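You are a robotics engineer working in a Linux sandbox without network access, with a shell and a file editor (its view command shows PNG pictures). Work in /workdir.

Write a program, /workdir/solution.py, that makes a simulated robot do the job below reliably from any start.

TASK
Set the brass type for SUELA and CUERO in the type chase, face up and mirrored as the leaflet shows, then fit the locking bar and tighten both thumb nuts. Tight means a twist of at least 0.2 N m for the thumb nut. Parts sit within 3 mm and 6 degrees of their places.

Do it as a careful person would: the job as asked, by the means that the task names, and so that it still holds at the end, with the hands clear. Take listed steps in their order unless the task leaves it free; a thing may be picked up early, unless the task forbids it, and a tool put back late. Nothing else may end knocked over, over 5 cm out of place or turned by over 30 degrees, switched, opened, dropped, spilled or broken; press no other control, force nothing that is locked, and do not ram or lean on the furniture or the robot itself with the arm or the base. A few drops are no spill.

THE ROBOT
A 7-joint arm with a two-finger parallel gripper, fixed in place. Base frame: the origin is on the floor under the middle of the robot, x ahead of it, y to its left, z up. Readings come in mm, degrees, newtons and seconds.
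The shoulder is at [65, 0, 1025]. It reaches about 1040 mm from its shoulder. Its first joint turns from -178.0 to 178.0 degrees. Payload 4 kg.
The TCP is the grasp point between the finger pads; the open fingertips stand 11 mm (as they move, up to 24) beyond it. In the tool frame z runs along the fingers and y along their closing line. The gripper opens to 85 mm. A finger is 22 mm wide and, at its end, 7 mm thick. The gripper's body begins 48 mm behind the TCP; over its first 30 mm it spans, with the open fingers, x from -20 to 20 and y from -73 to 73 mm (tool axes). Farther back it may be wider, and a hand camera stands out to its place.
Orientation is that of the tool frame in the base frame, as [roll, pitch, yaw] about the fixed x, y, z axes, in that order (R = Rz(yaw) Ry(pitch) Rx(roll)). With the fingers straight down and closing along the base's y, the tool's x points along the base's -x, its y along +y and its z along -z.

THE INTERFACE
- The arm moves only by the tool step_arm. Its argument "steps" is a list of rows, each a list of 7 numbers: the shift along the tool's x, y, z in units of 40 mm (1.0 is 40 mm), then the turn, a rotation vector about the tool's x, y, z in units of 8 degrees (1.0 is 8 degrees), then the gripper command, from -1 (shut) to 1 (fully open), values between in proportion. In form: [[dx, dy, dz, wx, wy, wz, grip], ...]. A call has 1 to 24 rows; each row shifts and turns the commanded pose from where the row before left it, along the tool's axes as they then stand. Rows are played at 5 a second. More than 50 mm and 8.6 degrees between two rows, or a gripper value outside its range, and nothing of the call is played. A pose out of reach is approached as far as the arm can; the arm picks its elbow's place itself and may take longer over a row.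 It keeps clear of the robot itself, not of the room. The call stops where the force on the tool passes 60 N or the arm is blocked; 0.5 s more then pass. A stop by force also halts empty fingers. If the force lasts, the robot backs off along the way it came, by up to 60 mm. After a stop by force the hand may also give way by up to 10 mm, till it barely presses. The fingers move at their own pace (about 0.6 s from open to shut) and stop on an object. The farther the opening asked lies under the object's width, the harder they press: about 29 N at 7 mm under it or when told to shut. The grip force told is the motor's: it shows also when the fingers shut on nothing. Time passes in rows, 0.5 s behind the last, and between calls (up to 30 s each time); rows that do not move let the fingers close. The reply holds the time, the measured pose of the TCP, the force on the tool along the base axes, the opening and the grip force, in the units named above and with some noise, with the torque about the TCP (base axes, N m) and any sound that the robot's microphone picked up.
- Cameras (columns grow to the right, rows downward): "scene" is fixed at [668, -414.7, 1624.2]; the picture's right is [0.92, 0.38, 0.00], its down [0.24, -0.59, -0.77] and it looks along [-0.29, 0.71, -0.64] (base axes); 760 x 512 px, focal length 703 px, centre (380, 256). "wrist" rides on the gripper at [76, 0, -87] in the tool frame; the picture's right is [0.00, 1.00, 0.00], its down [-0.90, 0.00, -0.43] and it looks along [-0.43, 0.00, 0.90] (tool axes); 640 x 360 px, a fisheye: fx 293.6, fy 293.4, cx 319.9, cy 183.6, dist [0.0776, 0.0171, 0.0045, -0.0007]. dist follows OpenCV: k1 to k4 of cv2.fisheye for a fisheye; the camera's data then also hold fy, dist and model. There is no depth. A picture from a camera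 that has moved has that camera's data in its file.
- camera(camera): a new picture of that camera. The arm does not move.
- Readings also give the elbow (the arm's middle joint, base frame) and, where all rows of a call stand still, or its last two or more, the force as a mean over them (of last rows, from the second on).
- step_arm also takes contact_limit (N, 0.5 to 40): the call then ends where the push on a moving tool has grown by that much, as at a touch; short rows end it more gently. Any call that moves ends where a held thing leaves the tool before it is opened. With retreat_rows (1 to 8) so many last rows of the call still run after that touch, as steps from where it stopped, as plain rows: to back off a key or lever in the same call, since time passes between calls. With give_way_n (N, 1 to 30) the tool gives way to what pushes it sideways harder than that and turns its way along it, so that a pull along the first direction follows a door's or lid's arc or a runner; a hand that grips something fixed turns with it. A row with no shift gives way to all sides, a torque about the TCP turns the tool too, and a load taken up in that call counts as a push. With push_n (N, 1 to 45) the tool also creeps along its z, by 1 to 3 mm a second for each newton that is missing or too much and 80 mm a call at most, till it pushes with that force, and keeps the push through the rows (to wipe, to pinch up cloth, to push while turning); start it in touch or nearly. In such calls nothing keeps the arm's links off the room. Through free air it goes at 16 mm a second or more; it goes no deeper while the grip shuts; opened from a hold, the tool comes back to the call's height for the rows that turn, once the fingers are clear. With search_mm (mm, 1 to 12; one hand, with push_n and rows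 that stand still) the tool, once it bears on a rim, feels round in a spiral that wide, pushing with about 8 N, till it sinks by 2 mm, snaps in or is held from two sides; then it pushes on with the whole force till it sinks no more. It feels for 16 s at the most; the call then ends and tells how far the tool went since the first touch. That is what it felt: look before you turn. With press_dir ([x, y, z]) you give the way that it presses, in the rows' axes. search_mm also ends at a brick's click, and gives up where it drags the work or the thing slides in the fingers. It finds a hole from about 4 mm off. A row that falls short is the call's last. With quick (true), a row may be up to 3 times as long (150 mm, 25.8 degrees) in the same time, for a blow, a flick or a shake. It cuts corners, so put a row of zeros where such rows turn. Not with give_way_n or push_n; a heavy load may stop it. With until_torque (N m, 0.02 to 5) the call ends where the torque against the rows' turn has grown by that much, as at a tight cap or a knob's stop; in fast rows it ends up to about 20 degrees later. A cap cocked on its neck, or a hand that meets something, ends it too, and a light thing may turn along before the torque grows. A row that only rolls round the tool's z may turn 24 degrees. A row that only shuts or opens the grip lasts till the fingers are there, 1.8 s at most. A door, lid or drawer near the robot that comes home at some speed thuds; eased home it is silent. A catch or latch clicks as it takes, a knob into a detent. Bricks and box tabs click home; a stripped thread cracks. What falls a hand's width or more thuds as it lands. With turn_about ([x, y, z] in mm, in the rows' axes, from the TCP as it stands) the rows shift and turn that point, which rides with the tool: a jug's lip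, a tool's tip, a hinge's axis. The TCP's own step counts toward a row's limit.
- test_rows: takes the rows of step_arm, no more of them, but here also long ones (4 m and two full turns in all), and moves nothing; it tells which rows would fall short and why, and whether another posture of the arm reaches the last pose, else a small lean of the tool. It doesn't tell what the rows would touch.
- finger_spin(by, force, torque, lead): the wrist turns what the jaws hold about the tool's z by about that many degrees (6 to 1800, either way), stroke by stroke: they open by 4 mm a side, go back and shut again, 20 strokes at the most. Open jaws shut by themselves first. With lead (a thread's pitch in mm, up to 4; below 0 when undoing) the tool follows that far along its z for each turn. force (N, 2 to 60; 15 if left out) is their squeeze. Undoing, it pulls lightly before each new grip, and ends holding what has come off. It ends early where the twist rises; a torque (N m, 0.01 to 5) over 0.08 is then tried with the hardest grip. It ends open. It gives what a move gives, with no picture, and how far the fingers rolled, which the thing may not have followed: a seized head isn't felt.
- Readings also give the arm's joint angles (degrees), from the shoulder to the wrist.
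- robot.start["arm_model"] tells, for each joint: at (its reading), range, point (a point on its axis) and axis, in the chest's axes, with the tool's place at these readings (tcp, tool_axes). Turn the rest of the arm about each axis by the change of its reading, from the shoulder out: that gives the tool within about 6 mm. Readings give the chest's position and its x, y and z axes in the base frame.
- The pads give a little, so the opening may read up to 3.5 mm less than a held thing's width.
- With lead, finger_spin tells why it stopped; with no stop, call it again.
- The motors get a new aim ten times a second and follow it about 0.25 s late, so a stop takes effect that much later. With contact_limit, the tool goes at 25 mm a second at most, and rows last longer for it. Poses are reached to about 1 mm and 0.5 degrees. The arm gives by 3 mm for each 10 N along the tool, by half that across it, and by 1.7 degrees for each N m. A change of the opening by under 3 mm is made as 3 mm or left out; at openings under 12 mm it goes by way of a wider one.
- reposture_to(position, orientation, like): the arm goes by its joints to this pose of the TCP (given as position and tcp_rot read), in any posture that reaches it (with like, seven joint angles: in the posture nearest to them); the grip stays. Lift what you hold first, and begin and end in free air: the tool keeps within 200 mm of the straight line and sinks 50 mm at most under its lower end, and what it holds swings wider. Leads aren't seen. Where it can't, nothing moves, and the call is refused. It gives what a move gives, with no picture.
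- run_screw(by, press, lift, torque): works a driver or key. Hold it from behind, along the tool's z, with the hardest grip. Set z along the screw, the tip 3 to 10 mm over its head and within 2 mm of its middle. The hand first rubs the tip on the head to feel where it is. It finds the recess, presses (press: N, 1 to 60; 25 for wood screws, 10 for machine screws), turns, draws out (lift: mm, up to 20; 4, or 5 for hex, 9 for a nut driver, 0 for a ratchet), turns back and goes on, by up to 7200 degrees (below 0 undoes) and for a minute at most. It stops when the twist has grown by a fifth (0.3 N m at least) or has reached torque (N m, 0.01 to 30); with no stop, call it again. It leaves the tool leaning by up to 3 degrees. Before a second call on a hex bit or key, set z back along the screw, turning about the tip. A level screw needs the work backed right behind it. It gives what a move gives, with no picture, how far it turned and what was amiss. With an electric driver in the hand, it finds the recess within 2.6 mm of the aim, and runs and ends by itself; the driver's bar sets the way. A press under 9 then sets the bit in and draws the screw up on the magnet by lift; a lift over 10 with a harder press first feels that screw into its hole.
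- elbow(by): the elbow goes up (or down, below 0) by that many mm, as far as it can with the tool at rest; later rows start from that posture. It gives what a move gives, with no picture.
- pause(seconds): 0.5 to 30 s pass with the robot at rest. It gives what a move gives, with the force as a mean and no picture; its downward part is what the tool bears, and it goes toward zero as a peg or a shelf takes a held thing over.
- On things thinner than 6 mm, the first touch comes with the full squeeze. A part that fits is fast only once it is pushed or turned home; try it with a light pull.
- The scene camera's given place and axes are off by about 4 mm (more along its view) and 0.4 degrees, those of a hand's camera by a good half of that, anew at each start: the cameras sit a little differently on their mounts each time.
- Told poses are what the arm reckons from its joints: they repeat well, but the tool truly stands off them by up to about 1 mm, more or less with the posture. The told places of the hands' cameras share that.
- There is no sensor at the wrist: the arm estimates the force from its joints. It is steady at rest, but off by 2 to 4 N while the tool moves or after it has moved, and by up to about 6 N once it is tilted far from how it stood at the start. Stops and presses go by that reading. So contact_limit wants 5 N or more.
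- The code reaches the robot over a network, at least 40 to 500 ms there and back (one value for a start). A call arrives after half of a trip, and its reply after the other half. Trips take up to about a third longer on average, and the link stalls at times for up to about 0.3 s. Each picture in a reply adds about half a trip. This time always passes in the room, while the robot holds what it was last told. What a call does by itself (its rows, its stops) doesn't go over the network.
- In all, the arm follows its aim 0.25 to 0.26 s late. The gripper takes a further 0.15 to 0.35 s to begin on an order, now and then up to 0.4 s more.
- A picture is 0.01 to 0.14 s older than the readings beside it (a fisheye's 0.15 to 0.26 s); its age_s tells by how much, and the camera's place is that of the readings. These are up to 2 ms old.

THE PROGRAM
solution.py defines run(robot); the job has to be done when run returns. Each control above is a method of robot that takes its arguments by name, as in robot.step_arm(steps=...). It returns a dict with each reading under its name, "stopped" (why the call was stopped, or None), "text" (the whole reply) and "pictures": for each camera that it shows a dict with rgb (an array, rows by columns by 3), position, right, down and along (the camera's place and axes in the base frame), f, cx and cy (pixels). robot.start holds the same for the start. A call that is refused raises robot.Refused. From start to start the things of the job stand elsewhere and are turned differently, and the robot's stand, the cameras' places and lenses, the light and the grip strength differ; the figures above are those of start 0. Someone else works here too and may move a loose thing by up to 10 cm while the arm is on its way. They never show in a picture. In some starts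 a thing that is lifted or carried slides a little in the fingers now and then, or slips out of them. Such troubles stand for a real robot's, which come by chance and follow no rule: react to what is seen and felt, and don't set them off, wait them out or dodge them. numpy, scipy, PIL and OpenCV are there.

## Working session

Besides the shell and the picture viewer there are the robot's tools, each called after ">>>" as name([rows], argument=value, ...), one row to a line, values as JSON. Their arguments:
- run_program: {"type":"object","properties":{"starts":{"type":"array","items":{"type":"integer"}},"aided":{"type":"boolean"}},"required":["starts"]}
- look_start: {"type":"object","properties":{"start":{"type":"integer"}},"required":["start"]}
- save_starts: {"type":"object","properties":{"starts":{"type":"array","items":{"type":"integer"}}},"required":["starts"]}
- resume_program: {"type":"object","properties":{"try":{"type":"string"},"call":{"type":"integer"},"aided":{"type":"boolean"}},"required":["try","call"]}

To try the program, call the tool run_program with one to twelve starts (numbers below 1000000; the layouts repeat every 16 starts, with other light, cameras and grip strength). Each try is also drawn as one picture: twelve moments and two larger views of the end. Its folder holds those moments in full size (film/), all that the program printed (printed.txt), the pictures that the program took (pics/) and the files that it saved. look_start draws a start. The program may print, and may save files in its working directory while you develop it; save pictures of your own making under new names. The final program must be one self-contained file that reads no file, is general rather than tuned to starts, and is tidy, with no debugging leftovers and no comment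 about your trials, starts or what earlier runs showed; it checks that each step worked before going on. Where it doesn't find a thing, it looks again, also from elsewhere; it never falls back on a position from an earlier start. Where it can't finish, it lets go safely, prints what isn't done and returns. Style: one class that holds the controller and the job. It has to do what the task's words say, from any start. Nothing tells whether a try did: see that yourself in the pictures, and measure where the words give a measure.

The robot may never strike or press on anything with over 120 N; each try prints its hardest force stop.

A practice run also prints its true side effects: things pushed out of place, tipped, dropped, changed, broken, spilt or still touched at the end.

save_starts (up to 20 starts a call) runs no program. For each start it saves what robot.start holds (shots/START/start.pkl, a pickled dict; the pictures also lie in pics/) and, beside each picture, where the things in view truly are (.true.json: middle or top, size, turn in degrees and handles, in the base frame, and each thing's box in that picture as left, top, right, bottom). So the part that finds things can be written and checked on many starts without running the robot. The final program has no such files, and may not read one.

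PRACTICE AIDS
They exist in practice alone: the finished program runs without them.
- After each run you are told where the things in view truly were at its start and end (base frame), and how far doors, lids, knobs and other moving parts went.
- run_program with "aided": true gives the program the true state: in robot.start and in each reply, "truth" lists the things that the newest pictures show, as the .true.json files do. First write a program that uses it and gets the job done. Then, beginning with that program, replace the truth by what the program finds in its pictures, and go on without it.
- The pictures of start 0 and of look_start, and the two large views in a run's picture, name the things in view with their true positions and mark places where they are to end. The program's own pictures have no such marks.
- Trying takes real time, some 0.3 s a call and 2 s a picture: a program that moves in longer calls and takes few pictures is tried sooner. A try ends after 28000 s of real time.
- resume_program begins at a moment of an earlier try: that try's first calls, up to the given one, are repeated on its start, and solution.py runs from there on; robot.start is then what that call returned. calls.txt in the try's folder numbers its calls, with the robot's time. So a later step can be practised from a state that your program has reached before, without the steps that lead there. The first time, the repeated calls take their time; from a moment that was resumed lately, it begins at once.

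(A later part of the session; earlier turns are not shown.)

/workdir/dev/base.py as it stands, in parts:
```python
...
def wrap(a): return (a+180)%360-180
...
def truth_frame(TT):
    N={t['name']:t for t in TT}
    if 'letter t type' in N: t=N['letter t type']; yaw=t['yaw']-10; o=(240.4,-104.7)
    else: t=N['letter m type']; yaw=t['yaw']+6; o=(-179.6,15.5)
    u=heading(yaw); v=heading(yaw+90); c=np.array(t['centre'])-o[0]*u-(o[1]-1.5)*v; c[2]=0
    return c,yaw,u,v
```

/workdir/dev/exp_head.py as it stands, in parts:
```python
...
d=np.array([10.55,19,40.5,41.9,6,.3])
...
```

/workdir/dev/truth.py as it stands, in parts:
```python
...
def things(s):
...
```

View /workdir/dev/v.png

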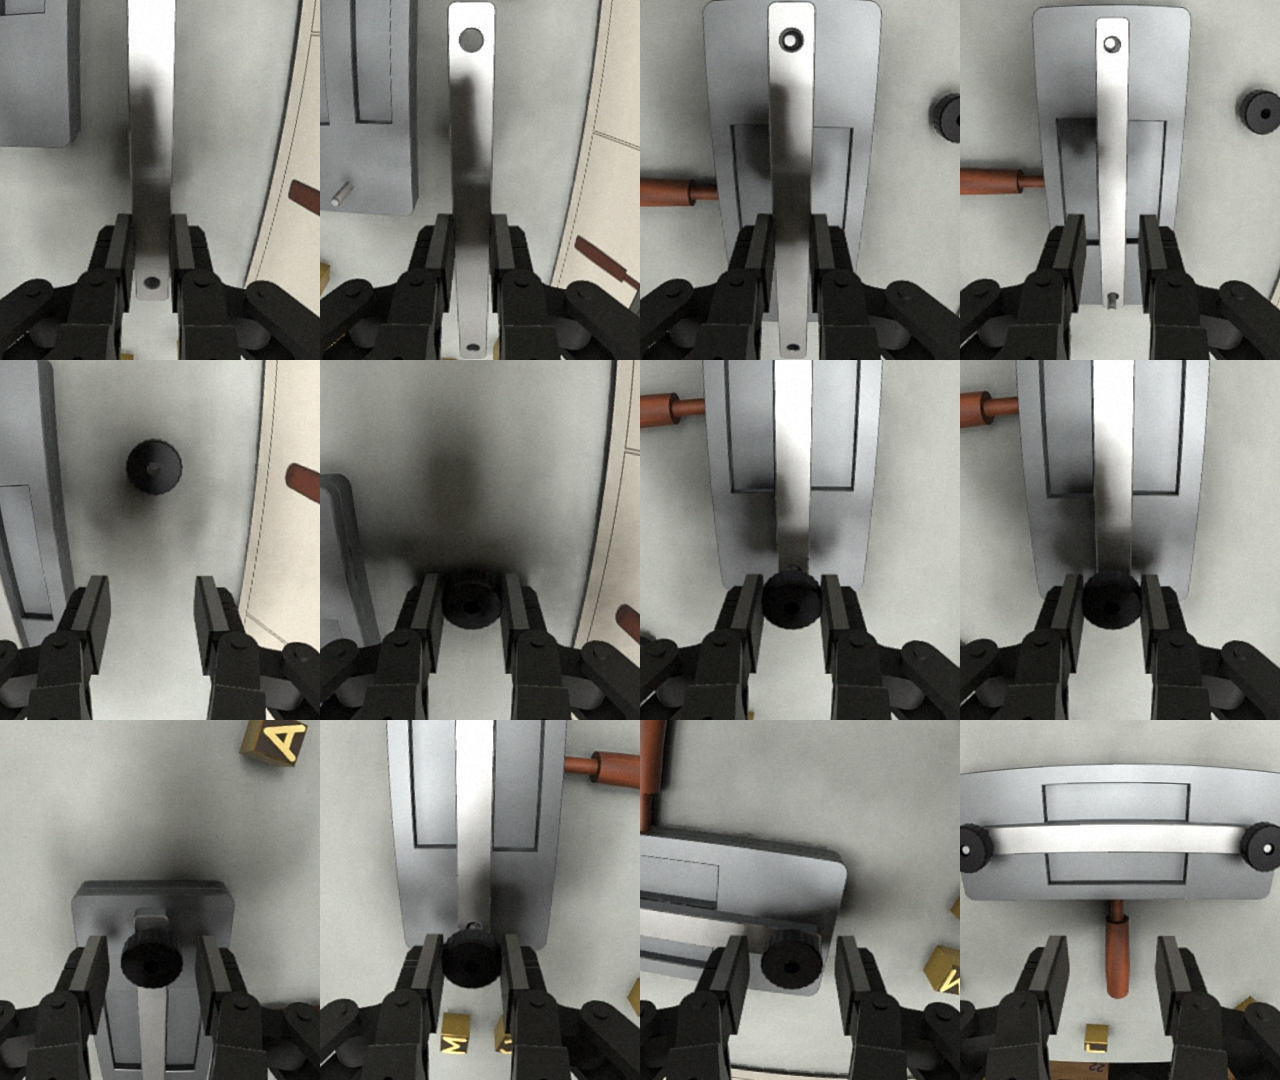

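```bash
cd /workdir; ls; ls dev runs; cat dev/base.py; cat dev/vis.py
```

```text
dev
pics
runs
shots
solution.py
start0
dev:
__pycache__
base.py
dims.py
exp_head.py
glyphfit.py
scene_0.png
scene_1.png
scene_2.png
scene_3.png
truth.py
v.png
v2.png
vis.py
x_003_start0.pkl
x_004_start9.pkl
x_006_start1.pkl
x_006_start14.pkl
x_006_start8.pkl

runs:
002_start1
003_start0
004_start9
005_start9
006_start1
006_start14
006_start8
007_start7
008_start7
import numpy as np, cv2, pickle, time, os
from scipy.spatial.transform import Rotation as Rot
Z=np.array([0,0,1.])
def wrap(a): return (a+180)%360-180
def heading(yaw): a=np.radians(yaw); return np.array([np.cos(a),np.sin(a),0])
def down(yaw):
    x=heading(yaw); return np.column_stack([x,np.cross(-Z,x),-Z])
def azi(p): return np.degrees(np.arctan2(p[1],p[0]-65))
class B:
    def __init__(s,robot):
        s.r=robot; s.gap=85.; s.take(robot.start); s.ap=s.p.copy(); s.aR=s.R.copy(); s.log=[]
    def take(s,rep):
        s.rep=rep; s.p=np.array(rep['position'],float); s.R=Rot.from_euler('xyz',rep['tcp_rot'],degrees=True).as_matrix()
    def sync(s): s.ap=s.p.copy(); s.aR=s.R.copy()
    def play(s,path,**k):
        for i in range(0,len(path),24):
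            rows=[]
            for p,R in path[i:i+24]:
                rows.append([float(x) for x in (*(s.aR.T@(p-s.ap)/40),*(Rot.from_matrix(s.aR.T@R).as_rotvec(degrees=True)/8),s.gap/42.5-1)]); s.ap,s.aR=np.array(p,float),R
            s.take(s.r.step_arm(steps=rows,**k))
            if s.rep['stopped'] or 'push_n' in k or 'give_way_n' in k: s.sync(); return s.rep['stopped']
            s.ap=s.ap+.2*(s.p-s.ap); s.aR=s.aR@Rot.from_rotvec(.5*Rot.from_matrix(s.aR.T@s.R).as_rotvec()).as_matrix()
    def yaw(s): return np.degrees(np.arctan2(s.aR[1,0],s.aR[0,0]))
    def go(s,p,yaw=None,step=45,quiet=False,**k):
        p=np.array(p,float); y0=s.yaw(); yaw=y0 if yaw is None else yaw
        j=s.rep['joint angles'][6]; t0=j+wrap(y0-azi(s.ap)-j); turn=wrap(yaw-azi(p))-t0+wrap(azi(p)-azi(s.ap))
        if abs(wrap(yaw-y0))<20 and abs(t0+wrap(yaw-y0)-wrap(azi(p)-azi(s.ap)))<190: turn=wrap(yaw-y0)
        n=max(1,int(np.ceil(np.linalg.norm(p-s.ap)/step)),int(np.ceil(abs(turn)/8)))
        st=s.play([(s.ap+(p-s.ap)*f,down(y0+turn*f)) for f in np.arange(1,n+1)/n],**k)
        if not quiet or st: print('go',np.round(p,1),round(yaw,1),'err',np.round(s.p-p,1),s.rep['tcp_rot'],'F',s.rep['force'],'open',s.rep['opening'],s.rep['finger_force'],st or '','t',s.rep['t'],'J',s.rep['joint angles'])
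        return st
    def grip(s,gap):
        s.gap=gap; s.play([(s.ap,s.aR)]); print('grip',gap,s.rep['opening'],s.rep['finger_force'],s.rep['force'],s.p)
    def home(s,p,yaw):
        rot=Rot.from_matrix(down(yaw)).as_euler('xyz',degrees=True)
        s.take(s.r.reposture_to(position=[float(x) for x in p],orientation=[float(x) for x in rot],like=[float(azi(p)),30,0,90,0,60,float(wrap(yaw-azi(p)))])); s.sync(); print('home',s.rep['text'])
    def snap(s,name,cam='wrist'):
        time.sleep(.35); rep=s.r.camera(camera=cam); s.log.append((name,rep)); pickle.dump(s.log,open('log.pkl','wb')); return rep
def truth_frame(TT):
    N={t['name']:t for t in TT}
    if 'letter t type' in N: t=N['letter t type']; yaw=t['yaw']-10; o=(240.4,-104.7)
    else: t=N['letter m type']; yaw=t['yaw']+6; o=(-179.6,15.5)
    u=heading(yaw); v=heading(yaw+90); c=np.array(t['centre'])-o[0]*u-(o[1]-1.5)*v; c[2]=0
    return c,yaw,u,v
import numpy as np, cv2, pickle
def project(pic,P):
    d=np.asarray(P,float)-pic['position']
    x=d@pic['right']; y=d@pic['down']; z=d@pic['along']
    if 'dist' in pic and pic['dist'] is not None:
        r=np.hypot(x,y)+1e-9; th=np.arctan2(r,z); k=pic['dist']; t2=th*th
        s=th*(1+t2*(k[0]+t2*(k[1]+t2*(k[2]+t2*k[3]))))/r
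        return np.stack([pic['cx']+pic['f']*x*s,pic['cy']+pic['fy']*y*s],-1)
    return np.stack([pic['cx']+pic['f']*x/z,pic['cy']+pic['f']*y/z],-1)
def ortho(pic,c,yaw,w,h,s,U=None,V=None):
    a=np.radians(yaw); u=np.array([np.cos(a),np.sin(a),0]); v=np.array([-u[1],u[0],0])
    if U is not None: u,v=U,V
    X,Y=np.meshgrid((np.arange(int(w*s))+.5)/s-w/2,h/2-(np.arange(int(h*s))+.5)/s)
    q=project(pic,np.asarray(c,float)+X[...,None]*u+Y[...,None]*v).astype(np.float32)
    return cv2.remap(np.ascontiguousarray(pic['rgb']),q[...,0],q[...,1],cv2.INTER_CUBIC)
def grid(im,s,step=10):
    im=im.copy(); h,w=im.shape[:2]
    for k in range(-30,31):
        x=int(round(w/2+k*step*s-.5)); y=int(round(h/2+k*step*s-.5))
        for j in range(-30,31):
            yy=int(round(h/2+j*step*s-.5))
            if 0<=x<w and 0<=yy<h: cv2.circle(im,(x,yy),1 if (k or j) else 3,(0,255,0) if (k%5 or j%5) else (255,0,0),-1)
    return im
def save(n,im): cv2.imwrite(n,np.ascontiguousarray(im[...,::-1]) if im.ndim==3 else im)
```

```bash
cd /workdir; cat dev/dims.py; cat dev/glyphfit.py; cat dev/exp_head.py; cat dev/truth.py; cat solution.py | tail -120
```

```text
import sys; sys.path.insert(0,'dev')
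from vis import *
from scipy.spatial.transform import Rotation as Rot
from scipy.optimize import least_squares
from scipy.special import erf
from scipy.ndimage import map_coordinates
def corr(pic,m):
    R=np.column_stack([pic['right'],pic['down'],pic['along']]); R2=R@Rot.from_rotvec(m[3:],degrees=True).as_matrix()
    return {**pic,'position':pic['position']+R@m[:3],'right':R2[:,0],'down':R2[:,1],'along':R2[:,2]}
def frame(p):
    a=np.radians(p[3]); return np.array([[np.cos(a),-np.sin(a),0],[np.sin(a),np.cos(a),0],[0,0,1]])
def edges(d):
    # d: pocket half width, row offset, half len far, half len near, depth, bevel
    P=[];N=[];H=[];G=[]
    def rect(cx,cy,a,b,sg,h,mar,g):
        for ax,(l,o) in enumerate(((a,b),(b,a))):
            n=int(round((100,40,40,10.7)[ax+2*(g>0)]/3.5))
            for s in (-1,1):
                for t in np.linspace(-l+mar,l-mar,n):
                    p=[t,s*o] if ax==0 else [s*o,t]; nn=[0,s*sg] if ax==0 else [s*sg,0]
                    P.append([cx+p[0],cy+p[1],0]);N.append(nn+[0]);H.append(h);G.append(g*4+ax*2+(s>0))
    rect(0,0,100,40,1,18,8,0); rect(0,d[1],d[2],d[0],-1,d[4],5,1); rect(0,-d[1],d[3],d[0],-1,d[4],5,2)
    return np.array(P,float),np.array(N,float),np.array(H),np.array(G)
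def measure(pic,pose,d,reach,sig=1.0):
    P,N,H,G=edges(d); F=frame(pose); P=P@F.T+pose[:3]; N=N@F.T; T=np.cross([0,0,1],N)
    g=pic['rgb'].astype(np.float32).mean(2)
    q=project(pic,P); qn=project(pic,P+N)-q; qt=project(pic,P+T)-q; qt/=np.linalg.norm(qt,axis=1)[:,None]
    n=np.stack([-qt[:,1],qt[:,0]],1); n*=np.sign((n*qn).sum(1))[:,None]; sc=(n*qn).sum(1)
    w=np.maximum(((project(pic,P-H[:,None]*[0,0,1])-q)*n).sum(1),0)
    b0=((project(pic,P-d[5]*N)-q)*n).sum(1); b1=np.maximum(((project(pic,P-d[5]*np.array([0,0,1]))-q)*n).sum(1),w); b1=np.maximum(b1,b0)
    s=np.arange(-reach-4,reach+4.01,.25); 
    pts=q[:,None,None]+s[None,:,None,None]*n[:,None,None]+np.arange(-4,5)[None,None,:,None]*qt[:,None,None]
    prof=map_coordinates(g,[pts[...,1],pts[...,0]],order=1,cval=np.nan).mean(2)
    k=np.arange(-4,4.01,.25); Phi=lambda x:.5+.5*erf(x/sig/2**.5)
    ins=1-Phi(k-b0[:,None]); out=Phi(k-b1[:,None]); band=1-ins-out
    A=np.stack([ins+.25*band,out+1e-3*k],2); Q,_=np.linalg.qr(A)
    W=np.lib.stride_tricks.sliding_window_view(prof,len(k),axis=1)
    res=(W**2).sum(2)-((W@Q)**2).sum(2); var=W.var(2)*len(k)
    score=(var-res)/(var+len(k)*9)
    ok=np.isfinite(score).all(1); score=np.nan_to_num(score); j=score.argmax(1).clip(1,score.shape[1]-2); i=np.arange(len(j))
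    a,b,c=score[i,j-1],score[i,j],score[i,j+1]; t=(j+np.clip(.5*(a-c)/(a-2*b+c-1e-9),-1,1))*.25-reach
    ok&=(b>.55)&(abs(t)<reach-.3)
    return q+t[:,None]*n,n,ok,G,b

if __name__=='__main__':
  np.set_printoptions(suppress=True,linewidth=200)
  for run,c in (('006_start1',[392.5,477.5,758.5,-45]),('006_start8',[615,310,758.5,-90]),('006_start14',[533.5,407,758.5,-45])):
    names=['c%d'%i for i in range(7)]
    D=dict(pickle.load(open(f'runs/{run}/log.pkl','rb'))); pics=[D[n]['pictures']['wrist'] for n in names]
    x=np.array([*c,0,0,0,0,0,0,10.7,19,40,41.5,6,.3])
    for reach in (10,6,4,2,2,2):
        M=[measure(corr(p,x[4:10]),x[:4],x[10:],reach) for p in pics]
        def f(y):
            P=edges(np.r_[y[10:],x[len(y):]])[0]@frame(y).T+y[:3]
            r=np.concatenate([((project(corr(p,y[4:10]),P)-m[0])*m[1]).sum(1)[m[2]] for p,m in zip(pics,M)]); k=.15*reach
            return np.r_[np.sign(r)*k*np.sqrt(np.log1p((r/k)**2)),y[4:7]/10,y[7:10]/2]
        r=least_squares(f,x[:14 if reach==2 else 10]); x[:len(r.x)]=r.x
    print(run,np.round(x,2),len(r.fun),np.median(abs(r.fun)))
    P=edges(x[10:])[0]@frame(x).T+x[:3]
    for n,p,m in zip(names,pics,M):
        e=((project(corr(p,x[4:10]),P)-m[0])*m[1]).sum(1)
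        print(n,' '.join(f"{np.median(e[m[2]&(m[3]==g)]):5.2f}({(m[2]&(m[3]==g)).sum():2d})" if (m[2]&(m[3]==g)).any() else '    -    ' for g in range(12)))
    pickle.dump(x,open(f'dev/x_{run}.pkl','wb'))
import sys; sys.path.insert(0,'dev')
from dims import *
from scipy.interpolate import CubicSpline
np.set_printoptions(suppress=True,linewidth=200,precision=2)
def arc(cx,cy,a,b,t0,t1,n=24): t=np.radians(np.linspace(t0,t1,n)); return np.c_[cx+a*np.cos(t),cy+b*np.sin(t)]
A=np.array
def spl(P): P=A(P); d=np.r_[0,np.cumsum(np.linalg.norm(np.diff(P,axis=0),axis=1))]; return CubicSpline(d,P)(np.linspace(0,d[-1],50))
G={'u':([6,7.2,6],lambda p:[np.vstack([[[-p[0],p[1]]],arc(0,p[2]-p[1],p[0],p[2],180,360),[[p[0],p[1]]]])]),
'e':([4.5,7.2,2.3,0],lambda p:[A([[p[0],p[1]],[-p[0],p[1]],[-p[0],-p[1]],[p[0],-p[1]]]),A([[-p[0],p[3]],[p[2],p[3]]])]),
'l':([4,7.2],lambda p:[A([[-p[0],p[1]],[-p[0],-p[1]],[p[0],-p[1]]])]),
't':([4,7.2],lambda p:[A([[-p[0],p[1]],[p[0],p[1]]]),A([[0,p[1]],[0,-p[1]]])]),
'm':([7.8,7.2,-2.9],lambda p:[A([[-p[0],-p[1]],[-p[0],p[1]],[0,p[2]],[p[0],p[1]],[p[0],-p[1]]])]),
'a':([6.9,7.2,-2.9],lambda p:[A([[-p[0],-p[1]],[0,p[1]],[p[0],-p[1]]]),A([[-4.5,p[2]],[4.5,p[2]]])]),
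'o':([6.3,7.2],lambda p:[arc(0,0,p[0],p[1],0,360,48)]),
'c':([6.3,7.2,45],lambda p:[arc(p[0]*(1-np.cos(np.radians(p[2])))/2,0,p[0],p[1],p[2],360-p[2],40)]),
'r':([5.3,7.2,-.4,4.5,-.3,5.3],lambda p:[np.vstack([[[-p[0],-p[1]],[-p[0],p[1]]],arc(p[5]-p[3],(p[1]+p[2])/2,p[3],(p[1]-p[2])/2,90,-90),[[-p[0],p[2]]]]),A([[p[4],p[2]],[p[0],-p[1]]])]),
's':([4.8,7.2,25,5.0,25,0,.2,-.2],lambda p:[np.vstack([arc(p[6],(p[1]+p[5])/2,p[0],(p[1]-p[5])/2,p[2],270),arc(p[7],(-p[1]+p[5])/2,p[3],(p[1]+p[5])/2,90,-180+p[4])])]),
}
def dist(strokes,X):
    a=np.vstack([s[:-1] for s in strokes]); b=np.vstack([s[1:] for s in strokes]); d=b-a
    t=np.clip(((X[:,None]-a)*d).sum(2)/((d*d).sum(1)+1e-9),0,1); return np.linalg.norm(X[:,None]-a-t[...,None]*d,axis=2).min(1)
W=dict(s=15,u=17,e=14,l=13,a=19,c=16,r=16,o=18,m=20,t=13)
if __name__=='__main__':
  L=pickle.load(open('runs/004_start9/log.pkl','rb')); out=[]
  for n,r in L:
    if 'letter' not in n: continue
    nm=n.split('_')[1]; k=nm[7]; pic=r['pictures']['wrist']
    t=min([t for t in r['truth'] if t['name']==nm],key=lambda t:np.linalg.norm(np.array(t['centre'])-pic['position']))
    if n.startswith('7_'): continue
    X=np.stack(np.meshgrid(np.arange(-W[k]/2+.7,W[k]/2-.6,.3),np.arange(-9.3,9.4,.3)),-1).reshape(-1,2)
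    g=cv2.GaussianBlur(pic['rgb'].astype(np.float32).mean(2),(0,0),.5)
    c0=np.array(t['centre'][:2])+[-1.5,-1]
    def f(y,full=False):
        q=project(pic,np.c_[X,0*X[:,0]]@frame([0,0,0,y[2]]).T+[y[0],y[1],766.0]); I=map_coordinates(g,[q[:,1],q[:,0]],order=1)
        m=.5+.5*erf((y[3]-dist(G[k][1](y[5:]),X*[-1,1]))/y[4]/2**.5)
        B=np.c_[np.ones(len(m)),m,m*X[:,0],m*X[:,1]]; co=np.linalg.lstsq(B,I,rcond=None)[0]
        return (I-B@co)/co[1] if not full else (I,B@co)
    best=min((np.sum(f(np.r_[c0+[dx,dy],t['yaw'],1.7,.5,G[k][0]])**2),dx,dy) for dx in np.arange(-3,3.1,1) for dy in np.arange(-3,3.1,1))
    r=least_squares(f,np.r_[c0+best[1:],t['yaw'],1.7,.5,G[k][0]],diff_step=None,x_scale=1); y=r.x
    # body edges
    def prof(ax,s):
        tt=np.arange(-2.5,2.5,.05); h=(W[k]/2,10)[ax]; o=np.linspace(-5,5,21); P=np.zeros((len(tt),21,3)); P[...,ax]=s*(h+tt)[:,None]; P[...,1-ax]=o
        q=project(pic,P@frame([0,0,0,y[2]]).T+[y[0],y[1],764.5]); v=map_coordinates(pic['rgb'][...,2].astype(float),[q[...,1],q[...,0]],order=3).mean(1); d=np.gradient(v); d[tt<-.7]=0; return h+tt[d.argmax()]
    print(k,'yaw',round(y[2]-t['yaw'],1),'half stroke, blur',y[3:5],'par',y[5:],'rms',np.sqrt(np.mean(r.fun**2)).round(3),'body',A([prof(0,-1),prof(0,1),prof(1,-1),prof(1,1)]),'cam off',frame([0,0,0,y[2]]).T@(pic['position']-[y[0],y[1],766]))
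import numpy as np, cv2, pickle, time, os
from scipy.spatial.transform import Rotation as Rot
Z=np.array([0,0,1.])
def wrap(a): return (a+180)%360-180
def heading(yaw): a=np.radians(yaw); return np.array([np.cos(a),np.sin(a),0])
def down(yaw):
    x=heading(yaw); return np.column_stack([x,np.cross(-Z,x),-Z])
def azi(p): return np.degrees(np.arctan2(p[1],p[0]-65))
class B:
    def __init__(s,robot):
        s.r=robot; s.gap=85.; s.take(robot.start); s.ap=s.p.copy(); s.aR=s.R.copy(); s.log=[]
    def take(s,rep):
        s.rep=rep; s.p=np.array(rep['position'],float); s.R=Rot.from_euler('xyz',rep['tcp_rot'],degrees=True).as_matrix()
    def sync(s): s.ap=s.p.copy(); s.aR=s.R.copy()
    def play(s,path,**k):
        for i in range(0,len(path),24):
            rows=[]
            for p,R in path[i:i+24]:
                rows.append([float(x) for x in (*(s.aR.T@(p-s.ap)/40),*(Rot.from_matrix(s.aR.T@R).as_rotvec(degrees=True)/8),s.gap/42.5-1)]); s.ap,s.aR=np.array(p,float),R
            s.take(s.r.step_arm(steps=rows,**k))
            if s.rep['stopped'] or 'push_n' in k or 'give_way_n' in k: s.sync(); return s.rep['stopped']
            s.ap=s.ap+.2*(s.p-s.ap); s.aR=s.aR@Rot.from_rotvec(.5*Rot.from_matrix(s.aR.T@s.R).as_rotvec()).as_matrix()
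    def yaw(s): return np.degrees(np.arctan2(s.aR[1,0],s.aR[0,0]))
    def go(s,p,yaw=None,step=45,quiet=False,**k):
        p=np.array(p,float); y0=s.yaw(); yaw=y0 if yaw is None else yaw
        j=s.rep['joint angles'][6]; t0=j+wrap(y0-azi(s.ap)-j); turn=wrap(yaw-azi(p))-t0+wrap(azi(p)-azi(s.ap))
        if abs(wrap(yaw-y0))<20 and abs(t0+wrap(yaw-y0)-wrap(azi(p)-azi(s.ap)))<190: turn=wrap(yaw-y0)
        n=max(1,int(np.ceil(np.linalg.norm(p-s.ap)/step)),int(np.ceil(abs(turn)/8)))
        st=s.play([(s.ap+(p-s.ap)*f,down(y0+turn*f)) for f in np.arange(1,n+1)/n],**k)
        if not quiet or st: print('go',np.round(p,1),round(yaw,1),'err',np.round(s.p-p,1),s.rep['tcp_rot'],'F',s.rep['force'],'open',s.rep['opening'],s.rep['finger_force'],st or '','t',s.rep['t'],'J',s.rep['joint angles'])
        return st
    def grip(s,gap):
        s.gap=gap; s.play([(s.ap,s.aR)]); print('grip',gap,s.rep['opening'],s.rep['finger_force'],s.rep['force'],s.p)
    def home(s,p,yaw):
        rot=Rot.from_matrix(down(yaw)).as_euler('xyz',degrees=True)
        s.take(s.r.reposture_to(position=[float(x) for x in p],orientation=[float(x) for x in rot],like=[float(azi(p)),30,0,90,0,60,float(wrap(yaw-azi(p)))])); s.sync(); print('home',s.rep['text'])
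    def snap(s,name,cam='wrist'):
        time.sleep(.35); rep=s.r.camera(camera=cam); s.log.append((name,rep)); pickle.dump(s.log,open('log.pkl','wb')); return rep
def truth_frame(TT):
    N={t['name']:t for t in TT}
    if 'letter t type' in N: t=N['letter t type']; yaw=t['yaw']-10; o=(240.4,-104.7)
    else: t=N['letter m type']; yaw=t['yaw']+6; o=(-179.6,15.5)
    u=heading(yaw); v=heading(yaw+90); c=np.array(t['centre'])-o[0]*u-(o[1]-1.5)*v; c[2]=0
    return c,yaw,u,v
import sys; sys.path.insert(0,'/workdir/dev')
from dims import corr,frame,edges,measure,project,map_coordinates,erf,least_squares
from glyphfit import G,dist,W
np.set_printoptions(suppress=True,linewidth=200,precision=2)
d=np.array([10.55,19,40.5,41.9,6,.3])
def fitchase(pics,x,n,reaches=(10,6,4,2,2)):
    x=x.copy(); P0=edges(d)[0]; z0=x[2]
    for reach in reaches:
        M=[measure(corr(p,x[4:10]),x[:4],d,reach) for p in pics]
        def f(y):
            y=np.r_[y,x[n:]]; P=P0@frame(y).T+y[:3]
            r=np.concatenate([((project(corr(p,y[4:10]),P)-m[0])*m[1]).sum(1)[m[2]] for p,m in zip(pics,M)]); k=.15*reach
            return np.r_[np.sign(r)*k*np.sqrt(np.log1p((r/k)**2)),y[4:7]/10,y[7:10]/2,(y[2]-z0)*(5 if n>4 else 0)]
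        r=least_squares(f,x[:n]); x[:n]=r.x
    return x
def fitletter(pic,k,p,yaw,free=False):
    X=np.stack(np.meshgrid(np.arange(-W[k]/2+1,W[k]/2-.9,.4),np.arange(-9,9.1,.4)),-1).reshape(-1,2)
    g=cv2.GaussianBlur(pic['rgb'][...,2].astype(np.float32),(0,0),.6); m=.5+.5*erf((1.52-dist(G[k][1](np.array(G[k][0])*.975),X*[-1,1]))/.5/2**.5)
    B=np.linalg.qr(np.c_[np.ones(len(m)),m,m*X[:,0],m*X[:,1]])[0]
    def f(y):
        q=project(pic,np.c_[X,0*X[:,0]]@frame([0,0,0,y[2]]).T+[y[0],y[1],y[3] if len(y)>3 else p[2]]); I=map_coordinates(g,[q[:,1],q[:,0]],order=1); I=(I-I.mean())/I.std(); return I-B@(B.T@I)
    best=min((np.sum(f(np.r_[p[:2]+[dx,dy],yaw])**2),dx,dy) for dx in np.arange(-3,3.1,1) for dy in np.arange(-3,3.1,1))
    r=least_squares(f,np.r_[p[:2]+best[1:],yaw,[p[2]] if free else []]); print('letter',k,r.x,np.sqrt(np.mean(r.fun**2)).round(3)); return r.x
import json, numpy as np
def things(s):
    T={}
    for c in ('scene','wrist'):
        for t in json.load(open(f'/workdir/shots/{s}/pics/000_{c}.true.json'))['things']: T[(t['name'],tuple(t['centre']))]=t
    L=list(T.values()); N={t['name']:t for t in L}
    # chase frame from spare letters, which keep their place beside it
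    if 'letter t type' in N: t=N['letter t type']; yaw=t['yaw']-10; off=(209.2,-106.3)
    else: t=N['letter m type']; yaw=t['yaw']+6; off=(-179.6,14.0)
    a=np.radians(yaw); u=np.array([np.cos(a),np.sin(a)]); v=np.array([-u[1],u[0]])
    return L,N,yaw,u,v,t
import numpy as np, cv2, pickle, time, os
from scipy.spatial.transform import Rotation as Rot
Z=np.array([0,0,1.])
def wrap(a): return (a+180)%360-180
def heading(yaw): a=np.radians(yaw); return np.array([np.cos(a),np.sin(a),0])
def down(yaw):
    x=heading(yaw); return np.column_stack([x,np.cross(-Z,x),-Z])
def azi(p): return np.degrees(np.arctan2(p[1],p[0]-65))
class B:
    def __init__(s,robot):
        s.r=robot; s.gap=85.; s.take(robot.start); s.ap=s.p.copy(); s.aR=s.R.copy(); s.log=[]
    def take(s,rep):
        s.rep=rep; s.p=np.array(rep['position'],float); s.R=Rot.from_euler('xyz',rep['tcp_rot'],degrees=True).as_matrix()
    def sync(s): s.ap=s.p.copy(); s.aR=s.R.copy()
    def play(s,path,**k):
        for i in range(0,len(path),24):
            rows=[]
            for p,R in path[i:i+24]:
                rows.append([float(x) for x in (*(s.aR.T@(p-s.ap)/40),*(Rot.from_matrix(s.aR.T@R).as_rotvec(degrees=True)/8),s.gap/42.5-1)]); s.ap,s.aR=np.array(p,float),R
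            s.take(s.r.step_arm(steps=rows,**k))
            if s.rep['stopped'] or 'push_n' in k or 'give_way_n' in k: s.sync(); return s.rep['stopped']
            s.ap=s.ap+.2*(s.p-s.ap); s.aR=s.aR@Rot.from_rotvec(.5*Rot.from_matrix(s.aR.T@s.R).as_rotvec()).as_matrix()
    def yaw(s): return np.degrees(np.arctan2(s.aR[1,0],s.aR[0,0]))
    def go(s,p,yaw=None,step=45,quiet=False,**k):
        p=np.array(p,float); y0=s.yaw(); yaw=y0 if yaw is None else yaw
        j=s.rep['joint angles'][6]; t0=j+wrap(y0-azi(s.ap)-j); turn=wrap(yaw-azi(p))-t0+wrap(azi(p)-azi(s.ap))
        if abs(wrap(yaw-y0))<20 and abs(t0+wrap(yaw-y0)-wrap(azi(p)-azi(s.ap)))<190: turn=wrap(yaw-y0)
        n=max(1,int(np.ceil(np.linalg.norm(p-s.ap)/step)),int(np.ceil(abs(turn)/8)))
        st=s.play([(s.ap+(p-s.ap)*f,down(y0+turn*f)) for f in np.arange(1,n+1)/n],**k)
        if not quiet or st: print('go',np.round(p,1),round(yaw,1),'err',np.round(s.p-p,1),s.rep['tcp_rot'],'F',s.rep['force'],'open',s.rep['opening'],s.rep['finger_force'],st or '','t',s.rep['t'],'J',s.rep['joint angles'])
        return st
    def grip(s,gap):
        s.gap=gap; s.play([(s.ap,s.aR)]); print('grip',gap,s.rep['opening'],s.rep['finger_force'],s.rep['force'],s.p)
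    def home(s,p,yaw):
        rot=Rot.from_matrix(down(yaw)).as_euler('xyz',degrees=True)
        s.take(s.r.reposture_to(position=[float(x) for x in p],orientation=[float(x) for x in rot],like=[float(azi(p)),30,0,90,0,60,float(wrap(yaw-azi(p)))])); s.sync(); print('home',s.rep['text'])
    def snap(s,name,cam='wrist'):
        time.sleep(.35); rep=s.r.camera(camera=cam); s.log.append((name,rep)); pickle.dump(s.log,open('log.pkl','wb')); return rep
def truth_frame(TT):
    N={t['name']:t for t in TT}
    if 'letter t type' in N: t=N['letter t type']; yaw=t['yaw']-10; o=(240.4,-104.7)
    else: t=N['letter m type']; yaw=t['yaw']+6; o=(-179.6,15.5)
    u=heading(yaw); v=heading(yaw+90); c=np.array(t['centre'])-o[0]*u-(o[1]-1.5)*v; c[2]=0
    return c,yaw,u,v
import sys; sys.path.insert(0,'/workdir/dev')
from dims import corr,frame,edges,measure,project,map_coordinates,erf,least_squares
from glyphfit import G,dist,W
np.set_printoptions(suppress=True,linewidth=200,precision=2)
d=np.array([10.55,19,40.5,41.9,6,.3])
def fitchase(pics,x,n,reaches=(10,6,4,2,2)):
    x=x.copy(); P0=edges(d)[0]; z0=x[2]
    for reach in reaches:
        M=[measure(corr(p,x[4:10]),x[:4],d,reach) for p in pics]
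        def f(y):
            y=np.r_[y,x[n:]]; P=P0@frame(y).T+y[:3]
            r=np.concatenate([((project(corr(p,y[4:10]),P)-m[0])*m[1]).sum(1)[m[2]] for p,m in zip(pics,M)]); k=.15*reach
            return np.r_[np.sign(r)*k*np.sqrt(np.log1p((r/k)**2)),y[4:7]/10,y[7:10]/2,(y[2]-z0)*(5 if n>4 else 0)]
        r=least_squares(f,x[:n]); x[:n]=r.x
    return x
def fitletter(pic,k,p,yaw,free=False):
    X=np.stack(np.meshgrid(np.arange(-W[k]/2+1,W[k]/2-.9,.4),np.arange(-9,9.1,.4)),-1).reshape(-1,2)
    g=cv2.GaussianBlur(pic['rgb'][...,2].astype(np.float32),(0,0),.6); m=.5+.5*erf((1.52-dist(G[k][1](np.array(G[k][0])*.975),X*[-1,1]))/.5/2**.5)
    B=np.linalg.qr(np.c_[np.ones(len(m)),m,m*X[:,0],m*X[:,1]])[0]
    def f(y):
        q=project(pic,np.c_[X,0*X[:,0]]@frame([0,0,0,y[2]]).T+[y[0],y[1],y[3] if len(y)>3 else p[2]]); I=map_coordinates(g,[q[:,1],q[:,0]],order=1); I=(I-I.mean())/I.std(); return I-B@(B.T@I)
    best=min((np.sum(f(np.r_[p[:2]+[dx,dy],yaw])**2),dx,dy) for dx in np.arange(-3,3.1,1) for dy in np.arange(-3,3.1,1))
    r=least_squares(f,np.r_[p[:2]+best[1:],yaw,[p[2]] if free else []]); print('letter',k,r.x,np.sqrt(np.mean(r.fun**2)).round(3)); return r.x
def run(robot):
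    b=B(robot); TT=robot.start['truth']; c,yaw,u,v=truth_frame(TT); b.log.append(('start',robot.start)); N={t['name']:t for t in TT}
    def shot(n): return b.snap(n)['pictures']['wrist']
    def show(): print('   >>',b.rep['position'],b.rep['force'],b.rep['wrist_torque'],b.rep['opening'],'t',b.rep['t'],{k:v for k,v in b.rep.items() if k not in ('position','force','wrist_torque','opening','t','text','pictures','truth','tcp_rot','finger_force','elbow','chest position','chest axes')},b.rep['text'].split('chest axes')[1].split('\n')[1:])
    c=np.array([392.9,478.5,0]); top=759.2; table=740.1
    t=N['locking bar']; p=np.array(t['centre'])*[1,1,0]; y=t['yaw']; b.gap=26
    b.home(p+Z*850,y); b.go(p+Z*800); shot('bar look')
    # off centre
    g=p-heading(y)*56; b.go(g+Z*790); b.go(g+Z*(table+2+24),step=5,contact_limit=8); b.grip(0); shot('off0'); b.go(g+Z*800,step=8); b.take(robot.pause(seconds=2)); show(); shot('off1')
    b.go(g+Z*(table+24),step=2,contact_limit=5); b.grip(26); b.go(g+Z*800)
    b.go(p+Z*790); b.go(p+Z*(table+3.5+24),step=5,contact_limit=8); b.grip(0); shot('mid0'); gz=b.p[2]-table; b.go(p+Z*830,step=10); b.take(robot.pause(seconds=1)); show(); shot('mid1')
    b.go(c+Z*830,yaw+180,step=25); b.go(c+Z*(785+gz),step=10); shot('mid2')
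    b.go(c+Z*(top+12+gz),step=1.5,contact_limit=5); show()
    if b.rep['stopped']:
        b.play([(b.ap,b.aR)]*3,push_n=8,search_mm=3); show()
    shot('mid3'); b.grip(24); show(); b.go(c+Z*830); shot('bar set')
    for k,t in enumerate([t for t in TT if 'nut' in t['name']]):
        p=np.array(t['centre'])*[1,1,0]; b.gap=38; y=yaw+180 if k==0 else yaw
        b.go(b.ap*[1,1,0]+Z*840); b.go(p-heading(y)*50+Z*830,y); b.go(p-heading(y)*50+Z*805); shot(f'nut{k} look'); b.go(p+Z*795); b.go(p+Z*(table+4+24),step=5,contact_limit=8); b.grip(0); gz=b.p[2]-table; shot(f'nut{k} 0')
        b.go(p+Z*835,step=12); s=c+u*80*(1 if k==0 else -1); b.go(s+Z*835,step=30); b.go(s+Z*(785+gz),step=8); shot(f'nut{k} 1')
        b.go(s+Z*(772+gz),step=1,contact_limit=5); show()
        if k==1: b.play([(b.ap,b.aR)]*3,push_n=8,search_mm=3); show()
        shot(f'nut{k} 2')
        for i in range(5):
            b.take(robot.finger_spin(by=1800 if i else 360,lead=1.0,torque=0.3)); b.sync(); show(); b.gap=b.rep['opening']; shot(f'nut{k} s{i}')
            if 'twist' in b.rep['text'] and 'no stop' not in b.rep['text']: break
        b.gap=40; b.grip(40); b.go(b.ap*[1,1,0]+Z*840,step=10)
    b.go(c-v*40+Z*840,yaw+90); shot('end')
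```

```bash
cd /workdir; cat > dev/lay.py <<'E'
import sys; sys.path.insert(0,'dev')
from truth import *
from base import truth_frame,wrap,azi
for s in range(16):
    L,N,yaw,u,v,t=things(s); c,yaw,u,v=truth_frame(L)
    print(s,'chase',c[:2].round(),round(yaw),'r',round(np.hypot(c[0]-65,c[1])))
    o=[]
    for t in L:
        n=t['name']; p=np.array(t['centre']); d=p-c
        if 'letter' in n or 'nut' in n or 'bar' in n:
            k=n[7].upper() if 'letter' in n else n.split()[1][:3]
            o.append(f"{k}({d@u:.0f},{d@v:.0f} y{wrap(t['yaw']-yaw):.0f} r{np.hypot(p[0]-65,p[1]):.0f})")
    print('   ',' '.join(o))
print([ (t['name'],t['centre'],t['size']) for t in things(0)[0] if 'letter' not in t['name']])
E
python dev/lay.py
```

```text
0 chase [393. 549.] -45 r 640
    S(175,81 y-147 r702) U(-242,121 y131 r842) E(40,-185 y123 r451) L(-144,-47 y-79 r647) A(204,-92 y15 r530) C(-223,32 y-49 r754) U(254,44 y74 r672) E(-144,-109 y-72 r593) R(-10,-185 y37 r466) O(-122,-155 y135 r542) bar(-47,107 y27 r755) nut(-257,-174 y99 r608) nut(254,-173 y-163 r457) M(-180,14 y-6 r718)
1 chase [393. 478.] -45 r 580
    S(142,91 y-177 r662) U(-191,-183 y-81 r488) E(-45,151 y48 r737) L(-217,-15 y-97 r642) A(202,38 y-66 r616) C(-154,66 y-25 r688) U(151,4 y95 r576) E(35,-170 y-37 r406) R(251,-32 y-48 r557) O(-156,-69 y16 r565) bar(7,73 y-1 r651) nut(-137,-157 y-149 r479) nut(144,-150 y28 r422) T(240,-106 y10 r483) M(-180,14 y-6 r650)
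2 chase [428. 443.] -45 r 573
    S(62,-197 y84 r373) U(-186,-144 y153 r491) E(281,136 y-167 r741) L(-38,79 y-84 r656) A(18,-195 y105 r377) C(10,107 y-32 r679) U(163,-130 y167 r452) E(-137,-143 y8 r469) R(199,14 y131 r601) O(-136,-84 y-9 r523) bar(148,109 y176 r685) nut(-234,-168 y-82 r496) nut(137,-67 y46 r510) M(-180,14 y-6 r630)
3 chase [463. 337.] -45 r 522
    S(180,-113 y174 r465) U(-66,-183 y-44 r338) E(132,3 y1 r552) L(-122,66 y-101 r591) A(150,138 y69 r686) C(-161,55 y-110 r587) U(311,160 y150 r766) E(-194,-148 y164 r402) R(76,-178 y130 r362) O(-169,-94 y161 r444) bar(-4,124 y19 r645) nut(-185,-43 y52 r498) nut(226,-41 y29 r549) M(-180,14 y-6 r551)
4 chase [428. 443.] -45 r 573
    S(165,-146 y47 r438) U(-135,20 y130 r621) E(258,66 y-33 r667) L(-247,-118 y81 r544) A(-212,-69 y42 r568) C(-98,-154 y-168 r443) U(32,-159 y-162 r412) E(78,-190 y85 r381) R(257,-28 y115 r578) O(-225,18 y-175 r652) bar(175,-14 y111 r569) nut(-136,101 y-34 r698) nut(127,-195 y142 r381) T(240,-106 y10 r499)
5 chase [358. 443.] -45 r 531
    S(243,76 y-173 r612) U(-140,-7 y-172 r569) E(160,13 y12 r537) L(-243,158 y111 r763) A(141,-118 y17 r404) C(-129,-72 y-42 r506) U(-8,-188 y-73 r352) E(-53,-204 y52 r354) R(137,-69 y-32 r452) O(33,-179 y168 r349) bar(-78,86 y177 r634) nut(-248,44 y-47 r666) nut(134,85 y-75 r606) T(240,-106 y10 r436)
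6 chase [393. 478.] -45 r 580
    S(36,-185 y29 r392) U(37,112 y133 r686) E(99,-195 y83 r375) L(-175,-46 y133 r594) A(145,-66 y-10 r506) C(-211,-85 y124 r579) U(243,21 y-53 r607) E(-259,10 y159 r685) R(167,49 y115 r622) O(-138,80 y-157 r694) bar(2,68 y1 r647) nut(-155,-155 y70 r490) nut(177,-127 y-69 r449) T(240,-106 y10 r483)
7 chase [393. 478.] -45 r 580
    S(117,-154 y-41 r416) U(81,-200 y-1 r371) E(253,-50 y166 r541) L(-18,-180 y-93 r410) A(171,-52 y-14 r522) C(-182,-26 y-106 r615) U(255,112 y-100 r698) E(-150,-126 y-98 r513) R(296,59 y84 r657) O(-98,-202 y-37 r421) bar(76,76 y-177 r646) nut(-47,88 y-177 r675) nut(165,-118 y-38 r456) M(-180,14 y-6 r650) T(240,-106 y10 r483)
8 chase [616. 310.] -90 r 633
    S(304,44 y-76 r595) U(-55,-184 y154 r518) E(225,-51 y-67 r507) L(-2,-202 y125 r468) A(169,-8 y-119 r561) C(-145,-39 y78 r685) U(226,62 y178 r619) E(-265,-49 y-86 r763) R(273,-40 y157 r512) O(-175,-152 y-135 r628) bar(-271,80 y174 r858) nut(-72,72 y15 r731) nut(270,169 y-164 r721) T(240,-106 y10 r450)
9 chase [393. 408.] -45 r 524
    S(280,-72 y-138 r501) U(-66,-181 y126 r361) E(214,24 y-176 r567) L(-216,88 y-110 r667) A(195,110 y44 r646) C(-175,-133 y104 r452) U(168,-67 y54 r467) E(-79,71 y35 r607) R(279,197 y-47 r751) O(-196,-84 y-81 r504) bar(-29,118 y4 r644) nut(-244,-128 y-56 r494) nut(142,85 y134 r612) M(-180,14 y-6 r584) T(240,-106 y10 r453)
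10 chase [357. 443.] -45 r 531
    S(141,-6 y-96 r515) U(-159,-76 y-84 r518) E(318,-108 y-166 r463) L(-296,29 y-92 r681) A(231,-54 y11 r482) C(-67,83 y-93 r627) U(118,-180 y115 r340) E(-148,-147 y-167 r452) R(187,-194 y128 r336) O(-223,-78 y17 r552) bar(8,117 y1 r644) nut(-185,77 y-152 r664) nut(49,-200 y165 r325) M(-180,14 y-6 r606)
11 chase [499. 443.] -45 r 620
    S(300,-112 y63 r587) U(-185,-109 y-158 r546) E(132,-155 y-171 r482) L(-153,-161 y-159 r486) A(161,-21 y-75 r619) C(-140,-17 y-135 r621) U(285,-15 y-80 r666) E(-251,-183 y123 r507) R(264,-183 y-39 r507) O(-192,61 y-159 r709) bar(111,95 y-19 r723) nut(-61,100 y63 r724) nut(271,76 y-20 r744) T(240,-106 y10 r565)
12 chase [393. 478.] -45 r 580
    S(153,-84 y-78 r488) U(-134,-8 y-7 r611) E(130,-173 y-30 r398) L(-170,73 y23 r700) A(-142,-69 y-128 r559) C(-162,-163 y-18 r487) U(138,16 y-134 r587) E(-238,-66 y86 r611) R(332,115 y-3 r721) O(-239,-133 y-65 r557) bar(122,80 y-1 r650) nut(-236,85 y-57 r739) nut(266,93 y-66 r682) M(-180,14 y-6 r650) T(240,-106 y10 r483)
13 chase [428. 301.] -45 r 472
    S(274,-39 y-159 r535) U(20,114 y84 r588) E(151,-76 y-111 r439) L(-137,-31 y-158 r448) A(96,-181 y-58 r321) C(-136,-185 y109 r299) U(204,-29 y39 r506) E(-157,109 y-83 r589) R(224,71 y-61 r604) O(7,-178 y52 r296) bar(-64,74 y-1 r544) nut(-229,30 y-77 r532) nut(129,105 y-111 r600) M(-180,14 y-6 r502)
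14 chase [534. 408.] -45 r 622
    S(270,-4 y-24 r691) U(-138,-125 y47 r504) E(226,136 y45 r803) L(-182,-69 y145 r569) A(154,-52 y-67 r601) C(-204,60 y162 r699) U(228,-33 y-120 r647) E(-222,-33 y112 r614) R(182,59 y-86 r716) O(-206,-167 y-17 r482) bar(40,76 y8 r701) nut(-131,-56 y-102 r571) nut(-138,53 y-178 r680) T(240,-106 y10 r587) M(-180,14 y-6 r649)
15 chase [464. 337.] -45 r 522
    S(67,-156 y-117 r381) U(-199,-82 y98 r465) E(221,-185 y-103 r428) L(-95,68 y55 r591) A(209,-39 y-93 r544) C(-173,56 y8 r591) U(211,-142 y87 r456) E(-244,22 y-155 r578) R(200,-97 y33 r489) O(-212,-47 y-87 r503) bar(141,6 y-87 r558) nut(-141,-122 y-62 r410) nut(242,100 y-151 r683) T(240,-106 y10 r502)
[('locking bar', [436.0, 658.0, 744.0], [186.0, 16.0, 9.0]), ('thumb nut', [88.0, 608.0, 747.0], [26.0, 26.0, 15.0]), ('thumb nut', [450.0, 247.0, 747.0], [26.0, 26.0, 15.0]), ('type chase', [362.0, 518.0, 760.0], [200.0, 165.0, 41.0])]
```

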